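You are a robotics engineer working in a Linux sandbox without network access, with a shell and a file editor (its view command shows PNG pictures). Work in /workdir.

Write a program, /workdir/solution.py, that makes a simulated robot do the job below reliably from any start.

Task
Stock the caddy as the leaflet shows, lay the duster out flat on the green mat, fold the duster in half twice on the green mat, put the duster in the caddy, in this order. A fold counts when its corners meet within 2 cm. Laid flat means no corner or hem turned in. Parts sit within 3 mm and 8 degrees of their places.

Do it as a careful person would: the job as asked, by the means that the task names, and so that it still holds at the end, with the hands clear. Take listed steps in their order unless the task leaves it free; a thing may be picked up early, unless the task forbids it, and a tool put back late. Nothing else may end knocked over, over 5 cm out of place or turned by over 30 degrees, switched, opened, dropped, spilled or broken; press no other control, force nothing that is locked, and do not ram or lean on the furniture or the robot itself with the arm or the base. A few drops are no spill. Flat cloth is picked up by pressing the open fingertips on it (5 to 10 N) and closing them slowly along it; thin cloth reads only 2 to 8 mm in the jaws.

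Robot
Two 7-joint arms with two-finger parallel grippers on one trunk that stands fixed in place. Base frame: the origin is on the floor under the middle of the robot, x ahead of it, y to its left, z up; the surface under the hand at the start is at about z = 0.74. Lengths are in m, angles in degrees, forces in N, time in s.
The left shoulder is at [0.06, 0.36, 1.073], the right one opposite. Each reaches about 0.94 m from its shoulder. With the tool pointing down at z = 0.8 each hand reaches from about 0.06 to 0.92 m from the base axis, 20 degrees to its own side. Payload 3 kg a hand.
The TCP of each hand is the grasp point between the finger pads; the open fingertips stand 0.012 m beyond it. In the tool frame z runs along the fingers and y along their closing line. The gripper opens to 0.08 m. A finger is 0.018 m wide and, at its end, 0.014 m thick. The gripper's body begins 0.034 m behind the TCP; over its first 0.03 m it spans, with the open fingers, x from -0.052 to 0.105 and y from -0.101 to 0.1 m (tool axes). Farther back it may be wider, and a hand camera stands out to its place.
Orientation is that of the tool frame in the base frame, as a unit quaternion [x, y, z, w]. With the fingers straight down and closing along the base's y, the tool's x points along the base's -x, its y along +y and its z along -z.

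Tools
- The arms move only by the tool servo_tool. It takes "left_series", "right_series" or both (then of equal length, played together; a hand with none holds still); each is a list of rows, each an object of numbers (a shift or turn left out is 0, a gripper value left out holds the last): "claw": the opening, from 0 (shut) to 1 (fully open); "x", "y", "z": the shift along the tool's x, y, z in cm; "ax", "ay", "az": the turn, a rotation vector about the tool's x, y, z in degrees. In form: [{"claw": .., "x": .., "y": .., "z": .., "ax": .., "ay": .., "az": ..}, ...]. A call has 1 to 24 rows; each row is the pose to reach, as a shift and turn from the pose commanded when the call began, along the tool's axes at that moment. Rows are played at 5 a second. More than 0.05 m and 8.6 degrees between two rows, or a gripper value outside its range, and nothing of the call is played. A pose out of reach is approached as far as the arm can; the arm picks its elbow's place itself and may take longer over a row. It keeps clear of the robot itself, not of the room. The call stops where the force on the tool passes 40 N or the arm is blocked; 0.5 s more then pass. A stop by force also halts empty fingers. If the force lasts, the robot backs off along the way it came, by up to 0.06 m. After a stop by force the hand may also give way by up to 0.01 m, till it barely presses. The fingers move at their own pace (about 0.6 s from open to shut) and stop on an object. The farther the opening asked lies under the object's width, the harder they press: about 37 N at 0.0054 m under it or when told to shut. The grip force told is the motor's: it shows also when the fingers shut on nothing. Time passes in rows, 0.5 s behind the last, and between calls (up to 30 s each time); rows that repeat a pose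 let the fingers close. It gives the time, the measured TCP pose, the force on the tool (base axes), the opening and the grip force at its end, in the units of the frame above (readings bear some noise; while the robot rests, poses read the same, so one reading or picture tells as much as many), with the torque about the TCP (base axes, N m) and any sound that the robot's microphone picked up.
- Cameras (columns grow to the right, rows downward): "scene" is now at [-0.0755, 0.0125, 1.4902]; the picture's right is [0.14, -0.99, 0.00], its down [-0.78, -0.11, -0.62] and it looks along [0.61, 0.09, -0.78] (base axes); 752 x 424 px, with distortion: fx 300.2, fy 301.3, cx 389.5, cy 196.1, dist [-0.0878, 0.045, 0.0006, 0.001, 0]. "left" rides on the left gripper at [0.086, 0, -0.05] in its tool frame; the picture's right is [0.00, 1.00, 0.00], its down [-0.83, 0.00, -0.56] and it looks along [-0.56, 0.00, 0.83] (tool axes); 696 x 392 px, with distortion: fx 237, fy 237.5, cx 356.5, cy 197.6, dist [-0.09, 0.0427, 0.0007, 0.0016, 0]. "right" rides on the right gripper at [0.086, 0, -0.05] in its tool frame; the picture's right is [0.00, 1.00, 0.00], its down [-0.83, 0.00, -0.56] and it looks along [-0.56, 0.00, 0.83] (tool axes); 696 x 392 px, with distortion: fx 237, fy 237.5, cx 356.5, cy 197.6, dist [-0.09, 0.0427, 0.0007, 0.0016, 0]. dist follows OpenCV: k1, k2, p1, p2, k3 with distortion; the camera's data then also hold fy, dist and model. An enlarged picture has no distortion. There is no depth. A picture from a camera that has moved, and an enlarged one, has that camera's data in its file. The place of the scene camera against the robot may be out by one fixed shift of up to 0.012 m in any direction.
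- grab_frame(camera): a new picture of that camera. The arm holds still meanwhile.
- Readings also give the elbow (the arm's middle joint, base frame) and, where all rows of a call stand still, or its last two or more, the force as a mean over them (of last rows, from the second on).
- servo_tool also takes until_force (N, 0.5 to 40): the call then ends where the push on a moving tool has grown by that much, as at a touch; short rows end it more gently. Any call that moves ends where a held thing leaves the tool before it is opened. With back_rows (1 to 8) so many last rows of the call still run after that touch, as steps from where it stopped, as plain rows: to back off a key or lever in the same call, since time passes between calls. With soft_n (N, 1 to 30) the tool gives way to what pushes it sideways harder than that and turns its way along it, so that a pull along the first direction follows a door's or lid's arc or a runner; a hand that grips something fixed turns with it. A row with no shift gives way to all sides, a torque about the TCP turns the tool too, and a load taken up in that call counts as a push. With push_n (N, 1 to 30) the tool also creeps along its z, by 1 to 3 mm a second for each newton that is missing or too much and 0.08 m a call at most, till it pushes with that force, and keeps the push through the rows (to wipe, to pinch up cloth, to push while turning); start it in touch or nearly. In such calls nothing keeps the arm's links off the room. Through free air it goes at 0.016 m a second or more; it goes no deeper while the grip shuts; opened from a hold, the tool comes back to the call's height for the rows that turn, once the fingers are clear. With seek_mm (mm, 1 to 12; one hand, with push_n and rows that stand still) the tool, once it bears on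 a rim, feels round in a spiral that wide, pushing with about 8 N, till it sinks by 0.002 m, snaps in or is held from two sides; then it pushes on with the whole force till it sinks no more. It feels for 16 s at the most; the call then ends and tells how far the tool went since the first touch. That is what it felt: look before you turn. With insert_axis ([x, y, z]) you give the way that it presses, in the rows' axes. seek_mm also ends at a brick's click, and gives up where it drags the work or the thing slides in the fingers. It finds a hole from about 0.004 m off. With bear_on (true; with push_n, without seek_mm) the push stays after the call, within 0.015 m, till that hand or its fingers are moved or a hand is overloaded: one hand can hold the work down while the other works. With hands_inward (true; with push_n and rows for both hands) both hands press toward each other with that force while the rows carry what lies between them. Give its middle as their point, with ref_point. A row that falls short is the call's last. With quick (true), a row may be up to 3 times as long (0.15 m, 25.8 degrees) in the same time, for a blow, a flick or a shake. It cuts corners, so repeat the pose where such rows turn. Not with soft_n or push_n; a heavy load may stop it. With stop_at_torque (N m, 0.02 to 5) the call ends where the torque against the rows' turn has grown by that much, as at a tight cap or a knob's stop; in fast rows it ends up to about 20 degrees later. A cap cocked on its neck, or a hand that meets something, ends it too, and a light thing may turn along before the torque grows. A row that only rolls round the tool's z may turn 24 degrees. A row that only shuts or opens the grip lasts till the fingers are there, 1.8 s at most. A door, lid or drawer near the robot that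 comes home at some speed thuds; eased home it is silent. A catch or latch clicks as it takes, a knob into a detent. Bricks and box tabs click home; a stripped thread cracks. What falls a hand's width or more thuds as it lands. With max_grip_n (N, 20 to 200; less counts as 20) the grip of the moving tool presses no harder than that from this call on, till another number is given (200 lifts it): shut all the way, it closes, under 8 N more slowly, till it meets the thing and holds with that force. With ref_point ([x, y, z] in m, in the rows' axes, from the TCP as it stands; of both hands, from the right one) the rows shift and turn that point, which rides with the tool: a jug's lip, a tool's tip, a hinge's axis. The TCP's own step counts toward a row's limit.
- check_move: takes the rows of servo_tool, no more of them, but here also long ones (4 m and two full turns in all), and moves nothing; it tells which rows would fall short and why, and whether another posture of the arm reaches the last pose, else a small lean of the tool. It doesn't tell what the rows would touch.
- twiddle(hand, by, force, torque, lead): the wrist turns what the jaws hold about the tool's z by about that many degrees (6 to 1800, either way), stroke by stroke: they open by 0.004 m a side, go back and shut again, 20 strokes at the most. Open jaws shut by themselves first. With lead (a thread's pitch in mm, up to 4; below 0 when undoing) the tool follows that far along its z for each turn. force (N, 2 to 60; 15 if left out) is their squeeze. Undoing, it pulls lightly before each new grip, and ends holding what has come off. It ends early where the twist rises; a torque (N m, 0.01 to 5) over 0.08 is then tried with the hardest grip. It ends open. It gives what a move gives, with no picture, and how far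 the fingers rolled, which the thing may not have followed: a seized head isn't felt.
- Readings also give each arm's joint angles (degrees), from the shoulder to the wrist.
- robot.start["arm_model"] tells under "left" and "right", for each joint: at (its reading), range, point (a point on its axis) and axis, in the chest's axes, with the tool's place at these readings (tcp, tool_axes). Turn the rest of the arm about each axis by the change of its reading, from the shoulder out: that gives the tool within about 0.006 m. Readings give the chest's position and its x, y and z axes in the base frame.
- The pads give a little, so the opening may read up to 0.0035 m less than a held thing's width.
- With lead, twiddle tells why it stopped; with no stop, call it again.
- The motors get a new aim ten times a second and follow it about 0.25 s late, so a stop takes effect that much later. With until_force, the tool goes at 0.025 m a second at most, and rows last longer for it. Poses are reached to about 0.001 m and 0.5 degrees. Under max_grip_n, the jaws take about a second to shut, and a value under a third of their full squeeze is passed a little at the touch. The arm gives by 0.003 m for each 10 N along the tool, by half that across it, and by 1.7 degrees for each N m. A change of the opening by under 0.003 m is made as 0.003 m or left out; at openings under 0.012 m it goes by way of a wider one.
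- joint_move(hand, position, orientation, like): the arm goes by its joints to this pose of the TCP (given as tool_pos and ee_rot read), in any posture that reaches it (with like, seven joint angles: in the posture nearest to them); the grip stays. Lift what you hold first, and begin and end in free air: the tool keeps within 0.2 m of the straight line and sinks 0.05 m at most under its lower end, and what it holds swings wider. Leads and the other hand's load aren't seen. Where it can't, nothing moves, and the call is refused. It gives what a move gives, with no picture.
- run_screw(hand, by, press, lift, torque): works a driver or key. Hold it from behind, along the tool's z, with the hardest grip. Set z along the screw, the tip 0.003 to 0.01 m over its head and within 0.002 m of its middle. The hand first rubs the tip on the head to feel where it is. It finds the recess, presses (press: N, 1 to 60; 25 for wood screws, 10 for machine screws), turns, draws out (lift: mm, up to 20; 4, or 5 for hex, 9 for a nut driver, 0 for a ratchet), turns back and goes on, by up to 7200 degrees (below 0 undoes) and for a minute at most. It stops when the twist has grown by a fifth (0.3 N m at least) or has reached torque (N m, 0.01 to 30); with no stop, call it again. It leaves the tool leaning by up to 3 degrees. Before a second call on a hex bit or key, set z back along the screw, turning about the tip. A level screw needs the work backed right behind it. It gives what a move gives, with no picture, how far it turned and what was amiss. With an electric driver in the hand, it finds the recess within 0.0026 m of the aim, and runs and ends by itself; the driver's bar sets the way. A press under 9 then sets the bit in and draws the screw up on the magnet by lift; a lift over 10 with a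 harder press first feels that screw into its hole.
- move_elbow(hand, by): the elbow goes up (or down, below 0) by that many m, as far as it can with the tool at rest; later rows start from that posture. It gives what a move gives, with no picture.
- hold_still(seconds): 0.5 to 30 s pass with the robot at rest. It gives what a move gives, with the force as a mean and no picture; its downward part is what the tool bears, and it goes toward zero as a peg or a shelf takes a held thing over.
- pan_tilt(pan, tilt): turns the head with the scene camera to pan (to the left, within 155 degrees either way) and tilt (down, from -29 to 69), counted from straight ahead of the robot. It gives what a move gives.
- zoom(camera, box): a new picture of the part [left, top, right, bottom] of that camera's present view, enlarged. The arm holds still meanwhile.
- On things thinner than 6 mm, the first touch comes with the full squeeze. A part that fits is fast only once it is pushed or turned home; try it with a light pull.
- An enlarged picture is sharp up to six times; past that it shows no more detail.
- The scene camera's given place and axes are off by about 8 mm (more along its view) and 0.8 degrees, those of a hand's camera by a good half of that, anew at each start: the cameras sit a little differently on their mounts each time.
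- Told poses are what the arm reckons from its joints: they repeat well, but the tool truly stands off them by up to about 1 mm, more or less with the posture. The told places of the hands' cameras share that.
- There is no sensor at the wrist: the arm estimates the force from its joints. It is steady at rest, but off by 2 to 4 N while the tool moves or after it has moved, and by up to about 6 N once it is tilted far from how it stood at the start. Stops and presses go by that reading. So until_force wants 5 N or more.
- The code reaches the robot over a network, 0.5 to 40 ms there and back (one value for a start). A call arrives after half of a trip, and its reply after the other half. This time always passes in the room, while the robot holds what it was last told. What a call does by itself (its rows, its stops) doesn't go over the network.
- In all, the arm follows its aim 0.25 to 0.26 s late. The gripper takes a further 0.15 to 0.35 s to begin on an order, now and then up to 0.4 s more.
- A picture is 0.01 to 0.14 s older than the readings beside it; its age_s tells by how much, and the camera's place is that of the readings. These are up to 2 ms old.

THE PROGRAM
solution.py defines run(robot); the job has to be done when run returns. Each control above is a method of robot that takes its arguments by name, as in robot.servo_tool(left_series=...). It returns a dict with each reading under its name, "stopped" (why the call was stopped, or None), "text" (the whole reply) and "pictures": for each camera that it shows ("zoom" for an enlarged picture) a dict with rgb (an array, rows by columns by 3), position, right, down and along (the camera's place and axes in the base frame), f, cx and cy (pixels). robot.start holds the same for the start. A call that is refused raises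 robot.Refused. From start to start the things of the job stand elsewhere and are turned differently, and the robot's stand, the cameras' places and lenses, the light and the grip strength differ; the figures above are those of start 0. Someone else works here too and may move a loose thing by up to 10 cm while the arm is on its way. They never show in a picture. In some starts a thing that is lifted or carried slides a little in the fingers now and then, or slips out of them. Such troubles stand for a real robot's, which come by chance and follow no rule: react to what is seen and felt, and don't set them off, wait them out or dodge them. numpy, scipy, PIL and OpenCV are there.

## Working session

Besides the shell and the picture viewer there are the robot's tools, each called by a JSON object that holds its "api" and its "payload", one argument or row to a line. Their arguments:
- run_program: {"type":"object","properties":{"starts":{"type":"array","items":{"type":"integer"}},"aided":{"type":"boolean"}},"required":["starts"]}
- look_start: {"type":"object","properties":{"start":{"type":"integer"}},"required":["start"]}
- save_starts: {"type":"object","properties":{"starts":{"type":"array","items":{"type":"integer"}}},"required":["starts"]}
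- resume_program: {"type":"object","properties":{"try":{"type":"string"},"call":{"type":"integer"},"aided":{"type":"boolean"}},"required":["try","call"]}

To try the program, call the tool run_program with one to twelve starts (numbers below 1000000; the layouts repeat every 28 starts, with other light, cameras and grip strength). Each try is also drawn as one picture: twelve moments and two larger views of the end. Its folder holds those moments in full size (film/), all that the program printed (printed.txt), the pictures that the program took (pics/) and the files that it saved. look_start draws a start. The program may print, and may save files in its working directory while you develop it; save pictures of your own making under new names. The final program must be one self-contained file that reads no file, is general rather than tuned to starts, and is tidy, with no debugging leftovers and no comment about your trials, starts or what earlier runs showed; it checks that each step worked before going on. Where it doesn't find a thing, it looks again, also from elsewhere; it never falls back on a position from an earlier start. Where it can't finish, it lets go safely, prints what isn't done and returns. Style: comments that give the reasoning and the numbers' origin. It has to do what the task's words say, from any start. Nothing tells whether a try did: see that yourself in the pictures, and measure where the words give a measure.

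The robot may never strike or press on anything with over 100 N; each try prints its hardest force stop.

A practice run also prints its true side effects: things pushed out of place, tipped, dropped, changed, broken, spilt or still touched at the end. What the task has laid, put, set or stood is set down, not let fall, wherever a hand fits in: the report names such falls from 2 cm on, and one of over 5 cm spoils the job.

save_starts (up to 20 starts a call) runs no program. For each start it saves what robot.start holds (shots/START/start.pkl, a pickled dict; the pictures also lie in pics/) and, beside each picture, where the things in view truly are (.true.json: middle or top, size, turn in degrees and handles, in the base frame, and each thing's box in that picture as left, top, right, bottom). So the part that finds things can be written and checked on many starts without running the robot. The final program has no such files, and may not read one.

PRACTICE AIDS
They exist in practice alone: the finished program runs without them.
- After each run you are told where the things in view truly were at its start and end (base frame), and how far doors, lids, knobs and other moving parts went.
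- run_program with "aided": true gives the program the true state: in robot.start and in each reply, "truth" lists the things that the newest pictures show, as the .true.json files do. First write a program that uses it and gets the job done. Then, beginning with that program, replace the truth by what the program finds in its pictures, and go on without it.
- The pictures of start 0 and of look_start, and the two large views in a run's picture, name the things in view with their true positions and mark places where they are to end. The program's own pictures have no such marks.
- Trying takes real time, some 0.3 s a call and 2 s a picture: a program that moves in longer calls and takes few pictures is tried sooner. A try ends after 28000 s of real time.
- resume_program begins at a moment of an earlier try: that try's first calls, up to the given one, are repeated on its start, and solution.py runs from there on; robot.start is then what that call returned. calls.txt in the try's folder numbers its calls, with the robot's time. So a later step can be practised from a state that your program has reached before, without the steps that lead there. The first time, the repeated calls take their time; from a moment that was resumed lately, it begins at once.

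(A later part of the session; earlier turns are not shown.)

```bash
cd /workdir; sed -n 350,700p src/65_duster.py; cat src/90_run.py
```

```text
            if costs[best] <= self.LIMIT:
                cost, place, hands = self.plan_lay(choices[best], outcome, widest)
                if cost <= self.LIMIT:
                    yield choices[best], hands, place, outcome, widest

    def spread(self):
        """One move towards laying the duster flat; after every two misses, the next best one."""
        self.rounds = self.rounds + 1 if self.shape.area > 0.75 * SIDE ** 2 else 0
        # Folded once, it falls open when its upper half is lifted by the corners.
        unfolding = [self.by_corners(self.shape.facing(-self.creases[0]))] if len(self.creases) == 1 else []
        moves = itertools.chain(unfolding, self.hem_moves() if self.rounds else [], self.tip_moves())
        plans = list(itertools.islice(self.feasible(moves), self.misses // 2 % 2 + 1))
        if not plans:
            raise Unfinished("the duster lies out of reach")
        self.look(self.lay(*plans[-1]))

    def lay(self, grips, hands, place, outcome, widest):
        """Lift the duster, draw the hands apart till it is taut, and lay it down in one drawn-out
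        move. Returns where it should lie."""
        rig, onward = self.rig, way(place[0])
        if not self.take(grips, hands):
            return self.shape.middle

        def stretch(first, last, slack=0.0):
            return closer({hand: path[first:last] for hand, path, _ in hands}, slack)

        # If one hand loses it high up, the other still lays it down, drawn out.
        lifted = self.carry(stretch(1, 4), 0.15, ease=4, rest=4)
        if not lifted and (rig.pose(hands[0][0])[0][2] < 0.15 or all(self.has_cloth(hand) for hand, _, _ in hands)):
            self.put_back(hands)
            self.misses += 2
            return self.shape.middle
        slack = 0.0
        if len(hands) == 2:
            rig.glide(stretch(3, 5), 0.012, ease=1, until_force=5)
            slack = max(0.0, min(outcome.span, widest) - length(rig.pose("left")[0] - rig.pose("right")[0]))
        self.carry(stretch(5, None, slack), 0.11, ease=3)
        self.held, self.outcome, self.creases = np.array([rig.pose(hand)[0][:2] for hand, _, _ in hands]), outcome, []
        self.setbacks += outcome is SQUARE or self.setbacks % 3 == 2
        self.let_go([hand for hand, _, _ in hands], hem_stroke(onward, 0.01) if outcome is SQUARE else [at(0.037 * onward, 0)] if outcome is KITE else [])
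        return place[2]

    # Mending it where it lies.

    def reach(self, points, closings, opening, rest=0):
        """Take a hand along these (xy, z) with the first of the closing lines that comes easily.
        Returns the hand, or None if neither can."""
        rig, first = self.rig, points[0][0]
        # Close waypoints, lest a wall be missed between two of them.
        points = [at(first, z) for z in (SKIM + 0.08, points[0][1] + 0.012, points[0][1])] + [
            point for a, b in itertools.pairwise(at(*point) for point in points) for point in np.linspace(a, b, 2 + int(length(b - a) / 0.015))[1:]]
        floor = (FELT - MAT_TOP) * self.stocking.caddy.in_tray(first)
        costs, picks = self.rate([[[station(point[:2], floor + point[2], line) for point in points]] for line in closings], opening)
        best = np.argmin(costs + 0.3 * np.arange(len(costs)))
        (hand, path, posture), = picks[best]
        if costs[best] > self.LIMIT or not rig.travel(hand, path[0], posture, opening=opening):
            return None
        rig.glide({hand: path[1:2]}, 0.15)
        rig.glide({hand: path[2:]}, 0.04, ease=1, rest=rest)
        return hand

    def leave(self, hand):
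        if hand:
            p, R = self.rig.pose(hand)
            self.rig.glide({hand: [(at(p, SKIM + 0.08), R)]}, 0.12)

    def smooth(self):
        """Stroke outwards, just over the cloth, wherever a hem or a corner may lie turned in on top."""
        shape, low = self.shape, SKIM - 0.0005
        for k in np.flatnonzero(shape.lengths < SIDE - 0.003):
            along, missing = unit(shape.sides[k]), SIDE + 0.005 - shape.lengths[k]
            for corner, outward in ((shape.corners[k], -along), (shape.corners[k - 3], along)):
                edge = corner + 0.05 * leftward(along)
                ends = [(edge - (missing + 0.02) * outward, low), (edge + (missing + 0.01) * outward, low)]
                self.leave(self.reach(ends, heading(outward) + np.array([90, 65, 115, 40, 140]), 0.06))
        for k in np.flatnonzero(shape.shortfalls > 0.0085):
            corner, outward = shape.corners[k], unit(shape.corners[k] - shape.middle)
            ends = [(corner - (2 * shape.shortfalls[k] + 0.03) * outward, low), (corner + 0.008 * outward, low)]
            self.leave(self.reach(ends, heading(outward) + np.array([0, 30, -30, 60, -60, 90]), 0.002))

    def iron(self):
        """Loose corners curl up where they have been in the jaws or been dragged, and would turn in at
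        the next fold. The shut fingertips stroke each of them outwards and press it down."""
        shape, under = self.shape, len(self.creases)
        skim, press = SKIM + under * LAYER, PRESS + under * PRESSED_LAYER + 0.0004
        for k in np.argsort(shape.corners[:, 1]):
            corner, outward = shape.corners[k], shape.outwards[k]
            if all(outward @ crease < 0 for crease in self.creases):
                points = [(corner - inset * outward, z) for inset, z in ((0.055, skim), (0.013, skim - 0.001), (0.012, press))]
                self.leave(self.reach(points, heading(outward) + np.array([0, 45, -45, 22, -22, 90, 68, -68]), 0.002))
        self.look(shape.middle)

    def unroll(self, shortfall):
        """A corner that is turned under rolls out when the cloth over it is pressed and drawn inwards."""
        shape = self.shape
        for corner in shape.corners[shape.shortfalls > shortfall]:
            outward = unit(corner - shape.middle)
            points = [(corner - inset * outward, z) for inset, z in ((0.022, SKIM + 0.002), (0.022, PRESS + 0.0015), (0.052, PRESS + 0.001), (0.016, PRESS + 0.001))]
            self.leave(self.reach(points, heading(outward) + np.array([0, 45, -45, 22, -22, 90, 68, -68]), 0.002))
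        if shape.shortfalls.max() > shortfall:
            self.look(shape.middle)

    def draw_onto_mat(self):
        """Press on the side that is to lead and draw the duster till it lies well within the mat."""
        low, high = self.shape.outline.min(0), self.shape.outline.max(0)
        limit = np.maximum(MAT_HALF - 0.008, (high - low) / 2)
        shift = np.maximum(0, -limit - low) - np.maximum(0, high - limit)
        if not self.on_mat(0.001) and length(shift) > 0.001:
            start = self.shape.middle + 0.1 * unit(shift)
            self.leave(self.reach([(start, SKIM), (start, PRESS), (start + shift, PRESS)], heading(shift) + np.array([90, 65, 115, 40, 140]), 0.07))
            self.look(self.shape.middle)

    def peel(self):
        """Where a triangle's two halves cover each other, so do the corners at its apex, and a pinch
        would take both. A fingertip draws the upper one back, by twice as much as it may overhang."""
        shape, outward = self.shape, leftward(unit(self.held[1] - self.held[0]))
        outward *= np.sign((shape.middle - self.held[0]) @ outward)
        start, low = shape.outline[np.argmax(shape.outline @ outward)] - 0.04 * outward, PRESS + 1.6 * PRESSED_LAYER
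        self.leave(self.reach([(start, SKIM + LAYER), (start, low), (start - 0.07 * outward, low)], heading(outward) + np.arange(0, 180, 30), 0.002))

    def hem_flaws(self):
        """By how many times its allowance the area or a side falls short.

        With its thickness, the flat duster shows 5 mm larger than it is, and so 4 % in area. A hem that
        is turned in or stands on edge takes 10 mm or more off a side."""
        return max((1.04 - self.shape.area / SIDE ** 2) / 0.037, (SIDE + 0.005 - self.shape.lengths.min()) / 0.012)

    def flaws(self):
        """A corner that only curls up stays within 10 mm of where the hems meet; one that is turned in doesn't."""
        return max(self.hem_flaws(), self.shape.shortfalls.max() / 0.0105)

    def on_mat(self, margin=-0.002):
        """The outline shows 2.5 mm outside the cloth."""
        return (np.abs(self.shape.outline) <= MAT_HALF - margin).all()

    def flat(self):
        return self.flaws() <= 1 and self.on_mat()

    def mend(self):
        """Smooth the duster for as long as that helps, lay its corners down, and draw it onto the mat.
        True if it lies flat there."""
        before = np.inf
        while self.shape.area > 0.84 * SIDE ** 2 and 0.82 < self.flaws() < 0.85 * before:
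            before = self.flaws()
            self.smooth()
            self.look(self.shape.middle)
        if self.hem_flaws() > 1.3 or (np.ptp(self.shape.outline, axis=0) > 2 * MAT_HALF + 0.002).any():
            return False
        self.unroll(0.0105)
        if self.flaws() > 1.15:
            return False
        self.draw_onto_mat()
        self.iron()
        self.unroll(0.007)
        self.draw_onto_mat()
        return self.flat()

    def lay_flat(self):
        """After a miss, as of a fold that the arms couldn't make, it is laid down anew in any case."""
        self.misses = min(self.misses, 1)
        while self.moves < self.MOVES:
            if self.shape.area > 0.75 * SIDE ** 2:
                self.setbacks = 0
            if not self.misses and self.mend():
                return
            if self.outcome is TRIANGLE and self.shape.area < 0.4 * SIDE ** 2:
                self.setbacks = 2   # it has rolled up instead, and hides its apex
            elif self.outcome is TRIANGLE and self.shape.area < 0.535 * SIDE ** 2 and self.misses % 2 == 0:
                self.peel()
                self.look(self.shape.middle)
            self.spread()
            self.moves += 1
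        raise Unfinished("it won't lie flat")

    # Folding it.

    def fold(self, choices, speed, pause=None, release=lambda crease: ()):
        """Make the fold that comes easiest. Each choice has grips with their waypoints, the ways the
        creases will face, and a penalty. The hands rest before the waypoint `pause`, and `release`
        tells how they let go. False if the arms can't do it."""
        costs, picks = self.rate([[stations(grip, steps) for grip, steps in moves] for moves, _, _ in choices])
        order = [i for i in np.argsort(costs + [penalty for _, _, penalty in choices]) if costs[i] <= self.LIMIT]
        if not order:
            self.misses += 1
            return False
        best = order[self.misses // 2 % len(order)]
        (moves, creases, _), hands, middle = choices[best], picks[best], self.shape.middle
        if self.take([grip for grip, _ in moves], hands):
            paths = {hand: path for hand, path, _ in hands}
            if self.carry({hand: path[1:pause] for hand, path in paths.items()}, speed, ease=4, rest=4):
                if pause:
                    self.carry({hand: path[pause:] for hand, path in paths.items()}, 0.08, ease=3)
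                self.let_go(paths, *release(creases[-1]))
                self.creases, middle = creases, np.mean([path[-1][0][:2] for path in paths.values()], 0)
            else:
                self.put_back(hands)
        self.look(middle)
        return True

    def from_hem(self, point):
        """How far the point is from the hem that was held last, whose corners tend to curl up."""
        return 0.0 if self.held is None else length(point - self.held.mean(0))

    def fold_first(self):
        """Both hands pinch up the middle line, so that the halves hang level with each other, and lay
        them down together. The half that lay ahead ends underneath."""
        shape, choices, sequels, opening = self.shape, [], [], 0.044
        for k, ahead, back in itertools.product(range(4), (0.04, 0.075), (0.19, 0.15)):
            # As in laying it out: (distance before the end, height), first dragging and then with slack.
            steps = [(ahead, 0.05), (0.1, 0.14), (back, 0.145), (back, 0.135), (back - 0.02, 0.118), (0.07, 0.095), (0.045, 0.075), (0.03, 0.06), (LEAN, SKIM + RAISED)]
            a, b = shape.middles[k - 1], shape.middles[k - 3]
            line, moves = unit(b - a), []
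            onward = -leftward(line)
            for end, inward in ((a, line), (b, -line)):
                grip = Grip(end + 0.0234 * inward, onward, opening)
                moves.append((grip, [(grip.point + (ahead - before) * onward - 0.001 * inward, z, 0) for before, z in steps]))
            if back - 0.17 < shape.middle @ onward + ahead < 0.125:
                choices.append((moves, [onward], 40 * (0.19 - back) + 10 * ahead - 20 * self.from_hem(shape.middles[k]) + 3 * abs(onward[1])))
                sequels.append([[station(max(a, b, key=lambda end: end[1]) + (ahead - 0.082) * onward, SKIM, heading(line))]])
        # The second fold is to lead away from the caddy, so there must be room for a hand next to that.
        if choices:
            choices = [(moves, creases, penalty + min(cost, 8)) for (moves, creases, penalty), cost in zip(choices, self.rate(sequels)[0])]
        return self.fold(choices, 0.1, 4, lambda crease: (hem_stroke(crease, LEAN),))

    def fold_second(self):
        """One hand carries a short edge, both layers of it, over onto the other.

        It takes the edge near the corners, so that they don't hang down and turn in. Its arch is high
        and it tilts, so that the fingertips don't crease the cloth, and it lets go from on high."""
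        shape, choices, hold = self.shape, [], 0.028
        crease = shape.facing(self.creases[0])
        arch = [(0.06, 0.036, 0), (0.2, 0.065, 0.3), (0.4, 0.082, 0.8), (0.6, 0.078, 1), (0.8, 0.062, 1), (1, 0.05, 1)]   # shares of the way and the tilt; height
        for k, tilt in itertools.product(((crease + 1) % 4, (crease + 3) % 4), (35, 20, 0)):
            start, end = (shape.middles[i] - 0.02 * self.creases[0] for i in (k, k - 2))
            onward = unit(end - start)
            grip = hem_grip(shape.nearest(start), leftward(unit(shape.sides[k])), hold)
            goal = end - (hold + 0.011 - TIP * math.sin(math.radians(tilt))) * onward + 0.005 * self.creases[0]
            choices.append(([(grip, [(grip.point + (goal - grip.point) * share, z, 0, part * tilt) for share, z, part in arch])], [self.creases[0], -onward],
                            4 * onward[1] - 20 * self.from_hem(start) + 0.25 * (35 - tilt)))
        return self.fold(choices, 0.1, None, lambda crease: ([at(-0.02 * crease, 0.005)], 0.025))

    def crease(self):
        """A fresh fold is a loose loop, which rolls at a touch. A fingertip runs along it and lays it flat."""
        shape, facing = self.shape, self.creases[-1]
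        k, low = shape.facing(facing), SKIM + (2 ** len(self.creases) - 2) * PRESSED_LAYER
        ends = [shape.corners[k], shape.corners[k - 3]]
        strokes = [(shape.middles[k], end) for end in ends] if len(self.creases) == 1 else [sorted(ends, key=lambda end: -end @ self.creases[0])]
        for start, end in strokes:
            along = unit(end - start)
            points = [(point - 0.008 * facing, low) for point in (start + 0.012 * along, end - 0.008 * along)]
            self.leave(self.reach(points, heading(along) + np.array([90, 0, 60, 120, 30, 150]), 0.002))

    def pat(self):
        """The top layer's corner stands up where the four lie on each other. Skimming over it from the
        middle lays it down and draws it straight, and a press takes the spring out of all four."""
        shape, (first, second) = self.shape, self.creases
        corner = shape.corners[np.argmin(shape.corners @ (first + second))]
        outward, end, high = unit(-0.2 * first - second), corner + 0.012 * first, SKIM + 0.005
        self.leave(self.reach([(end - 0.07 * outward, high), (end, high)], heading(outward) + np.array([90, 60, 120, 30, 150, 15, 165, 0]), 0.004))
        spot, low = corner + 0.022 * unit(first + second), PRESS + 3 * PRESSED_LAYER + 0.0005
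        self.leave(self.reach([(spot, low + 0.01), (spot, low)], heading(first + second) + np.array([0, 22, -22, 45, -45]), 0.012, rest=5))
        self.look(shape.middle)

    def neat(self, long, leeway=0.0):
        """Whether the outline is a rectangle, half the duster's size wide and this long. Its thickness
        adds 3 mm, and edges that miss each other by 2 cm add 1 cm more."""
        shape, sizes = self.shape, np.array([SIDE / 2, long]) + 0.003
        return (np.abs(np.sort(shape.lengths) - np.repeat(sizes, 2)).max() < 0.011 + leeway
                and abs(shape.area - sizes.prod()) / sizes.sum() < 0.0035 + leeway / 2)

    def halved(self):
        """Whether the first fold runs down the middle. Corners that miss each other widen their end of
        the outline by half as much, and the second fold will hide two of them."""
        ends = np.sort(self.shape.lengths)[:2]
        return self.neat(SIDE, 0.003) and ends[1] < SIDE / 2 + 0.008 and ends[1] - ends[0] < 0.011

    def corner_gap(self):
        """How far the top layer's corner is from the three under it. The outline can't tell: it may lie
        within it, or stand up. A second view, aslant from outside, gives its place in space."""
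        rig, shape, caddy, axes = self.rig, self.shape, self.stocking.caddy, np.array(self.creases)
        outward = -unit(axes.sum(0))
        corner = shape.corners[np.argmax(shape.corners @ outward)]
        corner = at(corner, caddy.floor(corner) + 0.001)
        target = at(corner[:2] - 0.012 * outward, 0.01)
        # The sight rises at some 40 degrees, and mustn't pass the stocked parts.
        sights = {side: target + np.linspace(0.05, 0.11, 7)[:, None] * at(way(side), 0.85) for side in heading(outward) + np.arange(-45, 46, 15)}
        clear = [side for side, sight in sights.items() if all(solid.distance(sight).min() > 0.015 for solid in rig.solids.values())]
        aslant = look_from(rig, HANDS, target, 0.25, clear or list(sights), (-28, -20, -10), FULL_OPENING)
        aslant = rig.zoom(aslant, target + list(itertools.product((-0.035, 0.035), (-0.035, 0.035), (-0.006, 0.012))))
        above, beside = (stacked_corners(view, caddy, corner, axes) for view in (shape.view, aslant))
        if not above or not beside:
            return np.inf
        top = crossing(shape.view.position, above[0], aslant.position, beside[0])
        return max(length(top - point) for point in beside[1:])

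    def quartered(self, leeway):
        """The corners have to meet within 2 cm, and their gap is read to about 2 mm."""
        return self.neat(SIDE / 2, leeway) and self.corner_gap() < 0.018

    def fold_twice(self):
        """True once the duster lies on the mat in four even layers."""
        for _ in range(10):
            if len(self.creases) == 2:
                self.pat()
                return self.on_mat() and self.quartered(0.003)
            if not ((self.halved() and self.fold_second()) if self.creases else (self.flat() and self.fold_first())):
                break
        return False

    # Putting it away.

    def stow(self):
        """Take the folded duster by the middle of a folded edge and draw it over the rim into the tray.
        Hung free, its layers would fan out; trailing behind the hand, they keep their places.
        False if the arms can't."""
        shape, caddy, hold, choices = self.shape, self.stocking.caddy, 0.034, []
        onward, low, top = way(caddy.turn + 90), SKIM + FELT - MAT_TOP + 3 * LAYER, 0.065
        end = caddy.place(caddy.TRAY_MIDDLE - [0.015, 0], 0)[:2] + (SIDE / 4 - hold + LEAN) * onward
        for crease, penalty in zip(self.creases, (3, 0)):
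            k = shape.facing(crease)
            inward = leftward(unit(shape.sides[k]))
            grip = hem_grip(shape.nearest(shape.middles[k]), inward, hold)
            # A Bezier curve that leaves the way the edge faces and meets the rim squarely.
            knots = np.array([grip.point, grip.point - 0.06 * inward, end - 0.2 * onward, end - 0.13 * onward])
            steps, turn = [(grip.point - 0.004 * inward, 0.032, 0)], 0
            for t in (0.2, 0.4, 0.6, 0.8, 1):
                xy = [(1 - t) ** 3, 3 * t * (1 - t) ** 2, 3 * t * t * (1 - t), t ** 3] @ knots
                lead = [(1 - t) ** 2, 2 * t * (1 - t), t * t] @ np.diff(knots, axis=0)
                turn += wrap(heading(lead) - heading(-inward) - turn)
                steps.append((xy, top if (end - xy) @ onward < 0.24 else 0.038, turn))
            steps += [(end - before * onward, z, turn) for before, z in ((0.09, top - 0.005), (0.03, low + 0.008), (0, low))]
            choices.append(([(grip, steps)], [way(heading(each) + turn) for each in self.creases], penalty - 2 * crease @ onward + 4 * (crease @ onward < -0.5)))
        return self.fold(choices, 0.07)

    def put_away(self):
        """True once the duster lies in the tray, still folded."""
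        for _ in range(5):
            if self.stocking.caddy.in_tray(self.shape.outline, -0.004).all():
                return self.quartered(0.007)
            if not self.neat(SIDE / 2, 0.005):
                return False
            self.stocking.follow_caddy()
            if not self.stow():
                return False
        return False


# ----------------------------------------------------------------------------------- the job

def run(robot):
    rig, stocking, left_to_do = Rig(robot), None, "the caddy isn't stocked, and the duster isn't folded and put away"
    try:
        find_table(rig)
        hand = min(HANDS, key=lambda each: length(rig.arms[each].shoulder[:2] - Stocking.FIELD[0]))
        calibrate(rig, hand, move_mat=True)
        stocking = Stocking(rig, hand)
        stocking.run()
        left_to_do = "the duster isn't folded and put away"
        calibrate(rig, other(hand), move_mat=False)
        Duster(rig, stocking).run()
    except Unfinished as reason:
        if stocking and len(rig.loads[stocking.hand]):
            stocking.put_down(stocking.held.part)
        print("Not done: %s, because %s." % (left_to_do, reason))
    for hand in HANDS:
        rig.park(hand)
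```

```bash
cd /workdir; cat src/60_outline.py; cat src/00_head.py
```

```text
# ------------------------------------------------------------------------ seeing the duster

def on_table(points, margin=0.0):
    xy = np.asarray(points)[..., :2]
    return ((xy > TABLE[0] + margin) & (xy < TABLE[1] - margin)).all(-1)


def orange(view, points, caddy):
    """Which of the points show the duster's colour, and which show at all.

    The limit lies halfway between the duster and the mat or table. Wood is nearer to it in hue, so
    the test is stricter on the caddy's walls and on the benches."""
    shades, seen = view.colours(points, view.shades)
    red, green, blue = np.moveaxis(shades, -1, 0)
    wood = ~on_table(points) | caddy.walls(points, 0.012)
    return seen & (red - green > np.where(wood, 0.47, 0.22)) & (green - blue > np.where(wood, 0.3, 0.08)), seen


# A pointed place of the outline, the way from it into the cloth, and the chance that it is a corner.
Tip = namedtuple("Tip", "point inward chance")


class Shape:
    """The duster as seen from above: its outline, counter-clockwise and with a point every
    millimetre, and the tightest box round it."""

    def __init__(self, outline, whole, view):
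        ring = outline if cv2.contourArea(outline.astype(np.float32), True) > 0 else outline[::-1]
        ring = ndimage.gaussian_filter1d(ring, 0.8, axis=0, mode="wrap")
        marks = np.cumsum(np.linalg.norm(ring - np.roll(ring, 1, 0), axis=1))
        self.outline = np.stack([np.interp(np.arange(0, marks[-1], 0.001), marks, ring[:, i], period=marks[-1]) for i in (0, 1)], 1)
        self.whole, self.view = whole, view
        points = self.outline.astype(np.float32) * 1000
        moments = cv2.moments(points)
        self.area = moments["m00"] / 1e6
        self.middle = np.array([moments["m10"], moments["m01"]]) / moments["m00"] / 1000
        box = cv2.boxPoints(cv2.minAreaRect(points)).astype(float) / 1000
        self.box = np.array(sorted(box, key=lambda corner: heading(corner - box.mean(0))))
        self.corners = self.frame()
        self.sides = sides(self.corners)
        self.middles = self.corners + self.sides / 2
        self.lengths = np.linalg.norm(self.sides, axis=1)
        self.outwards = np.array([unit(unit(self.sides[k - 1]) - unit(self.sides[k])) for k in range(4)])
        self.shortfalls = np.array([length(corner - self.nearest(corner)) for corner in self.corners])

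    def nearest(self, point):
        return self.outline[np.argmin(np.linalg.norm(self.outline - point, axis=1))]

    def point(self, index):
        return self.outline[index % len(self.outline)]

    def bends(self, reach):
        """By how much the outline turns left at each point, over `reach` mm either way."""
        a, b = self.outline - np.roll(self.outline, reach, 0), np.roll(self.outline, -reach, 0) - self.outline
        return np.degrees(np.arctan2(a[:, 0] * b[:, 1] - a[:, 1] * b[:, 0], (a * b).sum(1)))

    def signs(self, index, held):
        """What speaks for a corner of the duster at this point of the outline."""
        point = self.point(index)
        trailing = lately_held = 0.0
        if held is not None:
            chord = held[-1] - held[0]
            share = np.clip((self.outline - held[0]) @ chord / (chord @ chord + 1e-9), 0, 1)
            depths = np.linalg.norm(self.outline - held[0] - share[:, None] * chord, axis=1)
            trailing = math.exp((depths[index] - depths.max()) / 0.025)
            lately_held = math.exp(-np.linalg.norm(held - point, axis=1).min() / 0.04)
        far = np.clip((np.linalg.norm(self.outline - point, axis=1).max() - 0.28) / 0.05, 0, 1)
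        square = math.exp(-sum(((self.bends(reach)[index] - 88) / 30) ** 2 for reach in (8, 25)) / 2)
        return np.array([1, trailing, lately_held, far, square])

    def tips(self, held):
        bends, tips = self.bends(12), []
        for index in np.flatnonzero((bends > 35) & (bends == ndimage.maximum_filter1d(bends, 25, mode="wrap"))):
            inward = leftward(unit(self.point(index + 22) - self.point(index - 22)))
            tips.append(Tip(self.point(index), inward, 1 / (1 + math.exp(-self.signs(index, held) @ [-2.2, 3.2, 3.0, 1.5, 1.5]))))
        return tips

    def frame(self):
        """Where the straight lines along the four sides meet: the corners as they would lie if none
        of them curled."""
        normals, offsets = [], []
        for corner, side in zip(self.box, sides(self.box)):
            along, inward = (self.outline - corner) @ unit(side), (self.outline - corner) @ leftward(unit(side))
            middle = (np.abs(along / length(side) - 0.5) < 0.33) & (inward < 0.04)
            slope, start = np.polyfit(along[middle], inward[middle], 1) if middle.sum() > 20 else (0, 0)
            normals.append(leftward(unit(side)) - slope * unit(side))
            offsets.append(normals[-1] @ corner + start)
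        return np.array([np.linalg.lstsq([normals[i - 1], normals[i]], [offsets[i - 1], offsets[i]], rcond=None)[0] for i in range(4)])

    def corner_tip(self, k):
        return Tip(self.nearest(self.corners[k]), -self.outwards[k], 1)

    def facing(self, direction):
        """The number of the side that faces this way."""
        return int(np.argmax(self.sides @ leftward(direction) / self.lengths))


def sides(corners):
    """From each corner to the next."""
    return np.roll(corners, -1, 0) - corners


def shape_in(view, caddy, middle, half, step):
    """The largest orange patch within `half` of this place, if it is large enough to be the duster."""
    grid = level_grid(middle, half, MAT_TOP + 0.002, step)
    mask, seen = orange(view, grid, caddy)
    patch = next(blobs(ndimage.binary_opening(mask, iterations=2)), None)
    if patch is None or patch.sum() * step ** 2 < 0.004:
        return None
    patch = ndimage.binary_dilation(patch, iterations=3, mask=mask)   # gives the corners their tips back
    outline = max(cv2.findContours(patch.astype(np.uint8), cv2.RETR_EXTERNAL, cv2.CHAIN_APPROX_NONE)[0], key=len)[:, 0]
    whole = not (patch & ~ndimage.binary_erosion(seen, iterations=2)).any()
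    return Shape(grid[outline[:, 1], outline[:, 0], :2], whole, view)


def find_duster(rig, caddy, expected):
    """Look straight down on the duster: where it is expected, and else all over the table."""
    places = [expected, [0.12, 0], [0.3, 0], [0, 0.3], [0, -0.15], [0.2, 0.3]]
    for _ in range(9):
        if not places:
            break
        view = look_from(rig, HANDS, at(places.pop(0), 0), 0.42, opening=FULL_OPENING)
        shape = shape_in(view, caddy, [0.12, 0.1], [0.36, 0.5], 0.003)
        if shape and shape.whole:
            low, high = shape.outline.min(0) - 0.02, shape.outline.max(0) + 0.02
            enlarged = rig.zoom(view, [at(point + 0.02 * unit(point - shape.middle), 0) for point in shape.outline[::5]])
            return shape_in(enlarged, caddy, (low + high) / 2, (high - low) / 2, 0.001) or shape
        if shape:
            places.insert(0, shape.middle)
    raise Unfinished("the duster can't be found")


def stacked_corners(view, caddy, corner, axes):
    """Where the top layer's corner shows, and the outermost points of the whole stack; None if the
    view doesn't tell. `axes` lead from the folded duster's open corner along its two edges.

    The top layer reaches as far as the shading runs on smoothly from well inside: a hem always casts
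    a thin shadow or catches the light, four times as steep as the grain of the picture or more."""
    local = level_grid([0.02, 0.02], 0.045, 0, 0.0004)[..., :2]
    grid = corner + np.pad(local @ axes, ((0, 0), (0, 0), (0, 1)))
    cloth = next(blobs(ndimage.binary_opening(orange(view, grid, caddy)[0], iterations=2)), None)
    if cloth is None:
        return None
    shades = np.moveaxis(np.log(view.colours(grid)[0] + 8), -1, 0)
    slope = np.linalg.norm([ndimage.gaussian_gradient_magnitude(shade, 1.3) for shade in shades], axis=0)
    slope -= 0.8 * ndimage.grey_opening(slope, 11)   # a broad shade is no hem
    labels = ndimage.label(cloth & ~ndimage.binary_dilation(slope > 4 * np.median(slope[cloth]), iterations=2))[0]
    inner = labels[(local.min(-1) > 0.04) & (labels > 0)]
    if not len(inner):
        return None
    top = ndimage.binary_dilation(labels == np.bincount(inner).argmax(), iterations=4, mask=cloth)
    return [grid[mask][np.argmin(local[mask] @ way(angle))] for mask, angle in ((top, 45), (cloth, 25), (cloth, 45), (cloth, 65))]


def crossing(a, p, b, q):
    """Where the ray from a through p passes that from b through q."""
    s, t = np.linalg.lstsq(np.c_[p - a, b - q], b - a, rcond=None)[0]
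    return (a + s * (p - a) + b + t * (q - b)) / 2
"""Stock the guitar care caddy, then lay out, fold and stow the duster.

Everything is worked out in the table's frame: its origin lies on the table top under the middle
of the green mat, x points away from the robot, y towards the caddy and z up. Lengths are in m and
angles in degrees, except that joint angles are in radians.
"""
import itertools
import math
from collections import namedtuple

import cv2
import numpy as np
from scipy import ndimage
from scipy.optimize import least_squares
from scipy.spatial.transform import Rotation, Slerp

HANDS = ("left", "right")
UP = np.array([0.0, 0.0, 1.0])

# From the robot's description.
TABLE_HEIGHT = 0.74
FULL_OPENING = 0.08
TIP = 0.012                                   # the fingertips stand this far beyond the TCP
CAMERA = np.array([0.086, 0.0, -0.05])        # a hand's camera in the tool frame
ROW_SHIFT, ROW_TURN, ROWS = 0.045, 7.8, 24    # a little under the limits of servo_tool

# Sizes of the things of the job, measured in close pictures and by touch.
MAT_HALF = np.array([0.16, 0.17])
MAT_TOP = 0.002
TABLE = np.array([[-0.18, -0.185], [0.47, 0.515]])   # its near right corner and its far left one
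RIM = 0.03                                    # height of the caddy
FELT = 0.006                                  # height of the caddy's floor
CADDY_HALF = np.array([0.128, 0.105])
SIDE = 0.25                                   # the duster is a square


class Unfinished(Exception):
    """A step of the job can't be done."""


# Colours relative to the grey of the table under the same light.
WHITE, BLACK, GRAPHITE = (1.2, 1.15, 1.1), (0.27, 0.26, 0.26), (0.42, 0.42, 0.43)
YELLOW, BRASS, RED, BLUE = (1.1, 0.85, 0.28), (0.8, 0.63, 0.3), (0.8, 0.3, 0.27), (0.33, 0.5, 0.8)
BLACK_TOP, WHITE_TOP = (BLACK, (0.48, 0.48, 0.48)), (WHITE, (1.6, 1.55, 1.5))
RED_TOP, BLUE_TOP = (RED, (1.3, 0.68, 0.64)), (BLUE, (0.6, 0.85, 1.25))
BORE = (0.19, 0.11, 0.03), (0.2, 0.17, 0.11), (0.6, 0.6, 0.6)

# The parts in the leaflet's order, which fills the row of holes from left to right. `hole` is the
# place along that row, `grip` the TCP's height over the part's foot, `top` the colours of its upper
# end, and `sections` its body and cap as (from height, to height, half width, colour). Two parts have
# no cap to tell their top by, but a dark `mark` at that height.
Part = namedtuple("Part", "name hole grip square top sections mark", defaults=(None,))
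PARTS = [
    Part("guitar polish bottle", 0.0820, 0.063, False, BLACK_TOP, [(0, 0.063, 0.016, WHITE), (0.0713, 0.090, 0.0098, BLACK)]),
    Part("fret oil bottle", 0.0408, 0.052, False, BLACK_TOP, [(0, 0.052, 0.013, YELLOW), (0.0584, 0.074, 0.008, BLACK)]),
    Part("string wax stick", 0.0064, 0.058, False, RED_TOP, [(0, 0.068, 0.009, RED)], 0.047),
    Part("soundhole humidifier", -0.0253, 0.060, True, BLUE_TOP, [(0, 0.074, 0.0105, BLUE)], 0.058),
    Part("brass slide", -0.0600, 0.052, False, BORE, [(0, 0.060, 0.012, BRASS)]),
    Part("graphite tube", -0.0917, 0.056, False, WHITE_TOP, [(0, 0.038, 0.0075, GRAPHITE), (0.0426, 0.054, 0.0047, WHITE)]),
]
HOLE_ROW = 0.100                              # from the caddy's middle towards its far end
PLAY = 0.001                                  # a hole is this much wider than its part, each side


def girth(part):
    """Half the part's width."""
    return part.sections[0][2]


def stature(part):
    return part.sections[-1][1]
```

```bash
cd /workdir; python3 dev/seq.py 087 | cut -c1-700; grep -E "FOLD" runs/087_start*/log.txt | cut -c1-220
```

```text
087_start28 33 K* 60 T 58 S 103 sm 104 104 ir 105 FLAT 291
087_start31 33 K 36 T 65 S 90 sm 101 ir 102 FLAT 348
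087_start34 33 K 42 T 48 pe 43 S 80 H 100 sm 100 ir 104 FLAT 316
087_start37 34 K* 54 T 49 pe 50 S 81 H 66 S 86 sm 98 sm 99 H 103 sm 103 103 H 101 sm 102 ir 104 FLAT 741
087_start39 35 K 63 T 59 S 85 sm 98 sm 99 H 101 ir 103 103 H 102 sm 102 ir 103 FLAT 630
087_start55 31 K 38 T 49 pe 47 S 71 S* 92 sm 97 sm 96 H 101 ir 104 105 104 FLAT 615
087_start73 28 K 53 Tx 52 Tx 51 T 64 S 86 sm 96 sm 101 100 H 101 sm 102 103 H 104 102 ir 104 FLAT 764
087_start74 28 K 38 T 63 S 99 sm 99 H 99 sm 100 H 101 sm 101 ir 103 FLAT 456
087_start89 34 K 56 T 55 Sx 55 S 88 sm 86 H 101 sm 101 102 ir 103 FLAT 485
087_start91 34 K 43 T 77 H 100 sm 101 102 ir 102 FLAT 295
087_start92 30 K 43 Tx 41 Tx 41 T 54 S 86 sm 93 sm 93 H 71 S 89 sm 94 H 92 sm 101 sm 101 99 H 100 sm 102 sm 102 102 -- 991
087_start97 28 K 41 Tx 40 K 47 K 39 T 46 pe 42 S 87 sm 98 sm 98 H 99 sm 100 100 H 100 sm 100 101 Sx 98 H 100 sm 102 102 -- 1004
runs/087_start28/log.txt:FOLD1 188 [ 0.9817 -0.1904]
runs/087_start28/log.txt:FOLD2 240 [0.1974 0.9803]
runs/087_start31/log.txt:FOLD1 198 [ 0.9892 -0.1466]
runs/087_start31/log.txt:FOLD2 252 [0.2024 0.9793]
runs/087_start34/log.txt:FOLD1 208 [-0.9799  0.1994]
runs/087_start34/log.txt:FOLD2 261 [0.2028 0.9792]
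runs/087_start39/log.txt:FOLD1 324 [ 0.983  -0.1834]
runs/087_start39/log.txt:FOLD2 378 [0.1863 0.9825]
runs/087_start55/log.txt:FOLD1 311 [-0.9785 -0.2062]
runs/087_start55/log.txt:FOLD1 452 [ 0.973 -0.231]
runs/087_start55/log.txt:FOLD2 505 [0.2373 0.9714]
runs/087_start73/log.txt:FOLD1 386 [-0.9856  0.169 ]
runs/087_start73/log.txt:FOLD2 438 [0.1636 0.9865]
runs/087_start74/log.txt:FOLD1 252 [-0.9999  0.011 ]
runs/087_start74/log.txt:FOLD2 300 [0.0171 0.9999]
runs/087_start89/log.txt:FOLD1 264 [ 0.9796 -0.201 ]
runs/087_start89/log.txt:FOLD2 316 [0.2076 0.9782]
runs/087_start91/log.txt:FOLD1 204 [-0.9782  0.2075]
runs/087_start91/log.txt:FOLD2 258 [0.1975 0.9803]
```

```bash
cd /workdir; cat dev/w1.py dev/w2.py dev/w5.py | cut -c1-260
```

```text
import os
def variant():
    for i in range(1000):
        try: os.mkdir("/workdir/ctr/%d" % i); return i
        except FileExistsError: pass
DEV = dict(cap=850, scap=420, lenient=False, stock=True)
def noted(name):
    f = getattr(Duster, name)
    def g(self, *a):
        log("        " + name, *a); return f(self, *a)
    setattr(Duster, name, g)
for name in ("smooth", "peel", "put_away", "iron"): noted(name)
_reach = Duster.reach
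def reach_(self, *a, **k):
    r = _reach(self, *a, **k)
    if r is None: log("        no reach")
    return r
Duster.reach = reach_
_spread = Duster.spread
def spread_(self):
    if self.rig.last["t"] > DEV["cap"]: raise Unfinished("time cap")
    return _spread(self)
Duster.spread = spread_
def stack(d, tag):
    if not thing(d.rig, "duster"): return
    K = corners(d.rig) * 1000; D = K[:, None] - K; u, v = d.creases; A = K[d.order]
    log("RESULT %s gap %d (%d) " % (tag, np.linalg.norm(D, axis=2).max(), np.linalg.norm(D[..., :2], axis=2).max()) + ' '.join('(%d,%d,z%d)' % ((a - A[0])[:2] @ u, (a - A[0])[:2] @ v, a[2]) for a in A), "area %.3f" % (d.shape.area / SIDE ** 2), (d.shape.length
_lf = Duster.lay_flat
def lf(self):
    _lf(self); log("FLAT", self.rig.n)
    if thing(self.rig, "duster"): F = corners(self.rig)[:, :2]; self.F = F - F.mean(0)
Duster.lay_flat = lf
_f0 = Duster.fold
def f0(self, *a):
    n = self.creases; r = _f0(self, *a)
    if self.creases is not n:
        if len(n) < 2: log("FOLD%d" % len(self.creases), self.rig.n, self.creases[-1])
        if len(n) == 1 and hasattr(self, "F"):
            u, v = self.creases; self.order = np.argsort([(3 if p @ u > 0 else 2) if p @ v > 0 else (0 if p @ u > 0 else 1) for p in self.F])
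        if len(n): stack(self, "fold2" if len(n) == 1 else "stow")
    return r
Duster.fold = f0
_pat = Duster.pat
def pat(self):
    _pat(self)
    if hasattr(self, "order"): stack(self, "  pat")
Duster.pat = pat
_neat = Duster.neat
def neat(self, *a):
    r = _neat(self, *a)
    if not r: log("RESULT NOT NEAT", a, "area %.3f" % (self.shape.area / SIDE ** 2), (self.shape.lengths * 1000).round())
    return r or DEV["lenient"]
Duster.neat = neat
_srun = Stocking.run
def srun(self):
    try:
        if not DEV["stock"]: raise Unfinished("skipped")
        _srun(self); log("STOCKED t %.0f" % self.rig.last["t"])
    except Unfinished as e:
        log("STOCKING FAILED", e); print("stocking failed:", e)
        if len(self.rig.loads[self.hand]): self.put_down(self.held.part)
        if self.caddy is None: self.survey()
        self.seated = list(PARTS); self.set_caddy(self.caddy)
Stocking.run = srun
_appr = Stocking.approach
def appr(self, placed):
    if self.rig.last["t"] > DEV["scap"]: raise Unfinished("time cap")
    return _appr(self, placed)
Stocking.approach = appr
_cal = calibrate
def calibrate(rig, hand, move_mat):
    r = _cal(rig, hand, move_mat); log("fine" if move_mat else "second", rig.origin, heading(rig.axes[:, 0]), rig.mounts[hand]); return r
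_run = run
def run(robot):
    try:
        lines = open("/workdir/dev/variants.txt").read().strip().split("\n"); V = variant() % len(lines); log("VARIANT", V, lines[V]); v = eval("dict(%s)" % lines[V]); DEV.update(v)
        for t in robot.start.get("truth") or []:
            if t["name"] in NAMES: TRUTH[t["name"]] = t
        _run(robot)
    finally: dump(); log("real %.0f" % (time.time() - T0))

# experiments: several hoists of the folded duster on the mat, then into the tray
DEV.update(trials=[], drop=[], cloth=True)
_drun = Duster.run
def drun(self):
    if DEV["cloth"]: _drun(self)
Duster.run = drun
# induced slips: the named parts are let fall on their way to the hole
import random
_ins = Stocking.insert
def ins(self, part):
    rig, hand = self.rig, self.hand
    if part.name.split()[-1] in DEV["drop"] or part.name.split()[0] in DEV["drop"]:
        DEV["drop"] = [n for n in DEV["drop"] if n not in part.name.split()[:1] + part.name.split()[-1:]]
        R, posture = self.grips[1]; goal = (self.caddy.hole(part) + (self.SLIDE + 0.005) * UP - R @ self.held.foot, R)
        path = rig.route(hand, goal, posture, rig.opening(hand))[0]; k = random.randint(2, 10); p, S = path[k]
        log("        route top %.3f" % max(p[2] for p, _ in path))
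        rig.glide({hand: path[:k] + [(p, spin(random.choice((-25, 25)), S[:, 1]) @ S)]}, 0.1); rig.set_opening([hand], 0.06); rig.set_opening([hand], 0)
        log("DROPPED", part.name, (rig.pose(hand)[0] * 1000).round())
    return _ins(self, part)
Stocking.insert = ins
traced("pick_up")
_c4 = Rig.call
def c4(self, name, **k):
    r = _c4(self, name, **k)
    if "seek_mm" in k: log("        SEEK", " ".join(l for l in r.get("text", "").split("\n") if not l.startswith(("left_", "right_", "t:", "chest", "head", "left joints", "right joints", "stops so")))[:300], r["stopped"])
    return r
Rig.call = c4

_cg = Duster.corner_gap
def cg(self):
    r = _cg(self); VIEWS[-1]["creases"] = (*self.creases, self.shape.corners[np.argmin(self.shape.corners @ sum(self.creases))])
    VIEWS[-1]["tag"] = ("tray" if self.shape.middle[1] > 0.2 else "mat") + " oblique"
    K = corners(self.rig) if thing(self.rig, "duster") else np.zeros((4, 3))
    log("RESULT corner gap est %.1f true %.1f" % (1000 * r, 1000 * np.linalg.norm(K[:, None] - K, axis=2).max()), "t %.0f" % self.rig.last["t"]); return r
Duster.corner_gap = cg
_hv = Duster.halved
def hv(self):
    r = _hv(self); log("RESULT halved", r, (self.shape.lengths * 1000).round()); return r
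Duster.halved = hv
_pa = Duster.put_away
def pa(self):
    r = _pa(self); log("RESULT put away", r, "t %.0f" % self.rig.last["t"], "moves", self.moves); return r
Duster.put_away = pa
```

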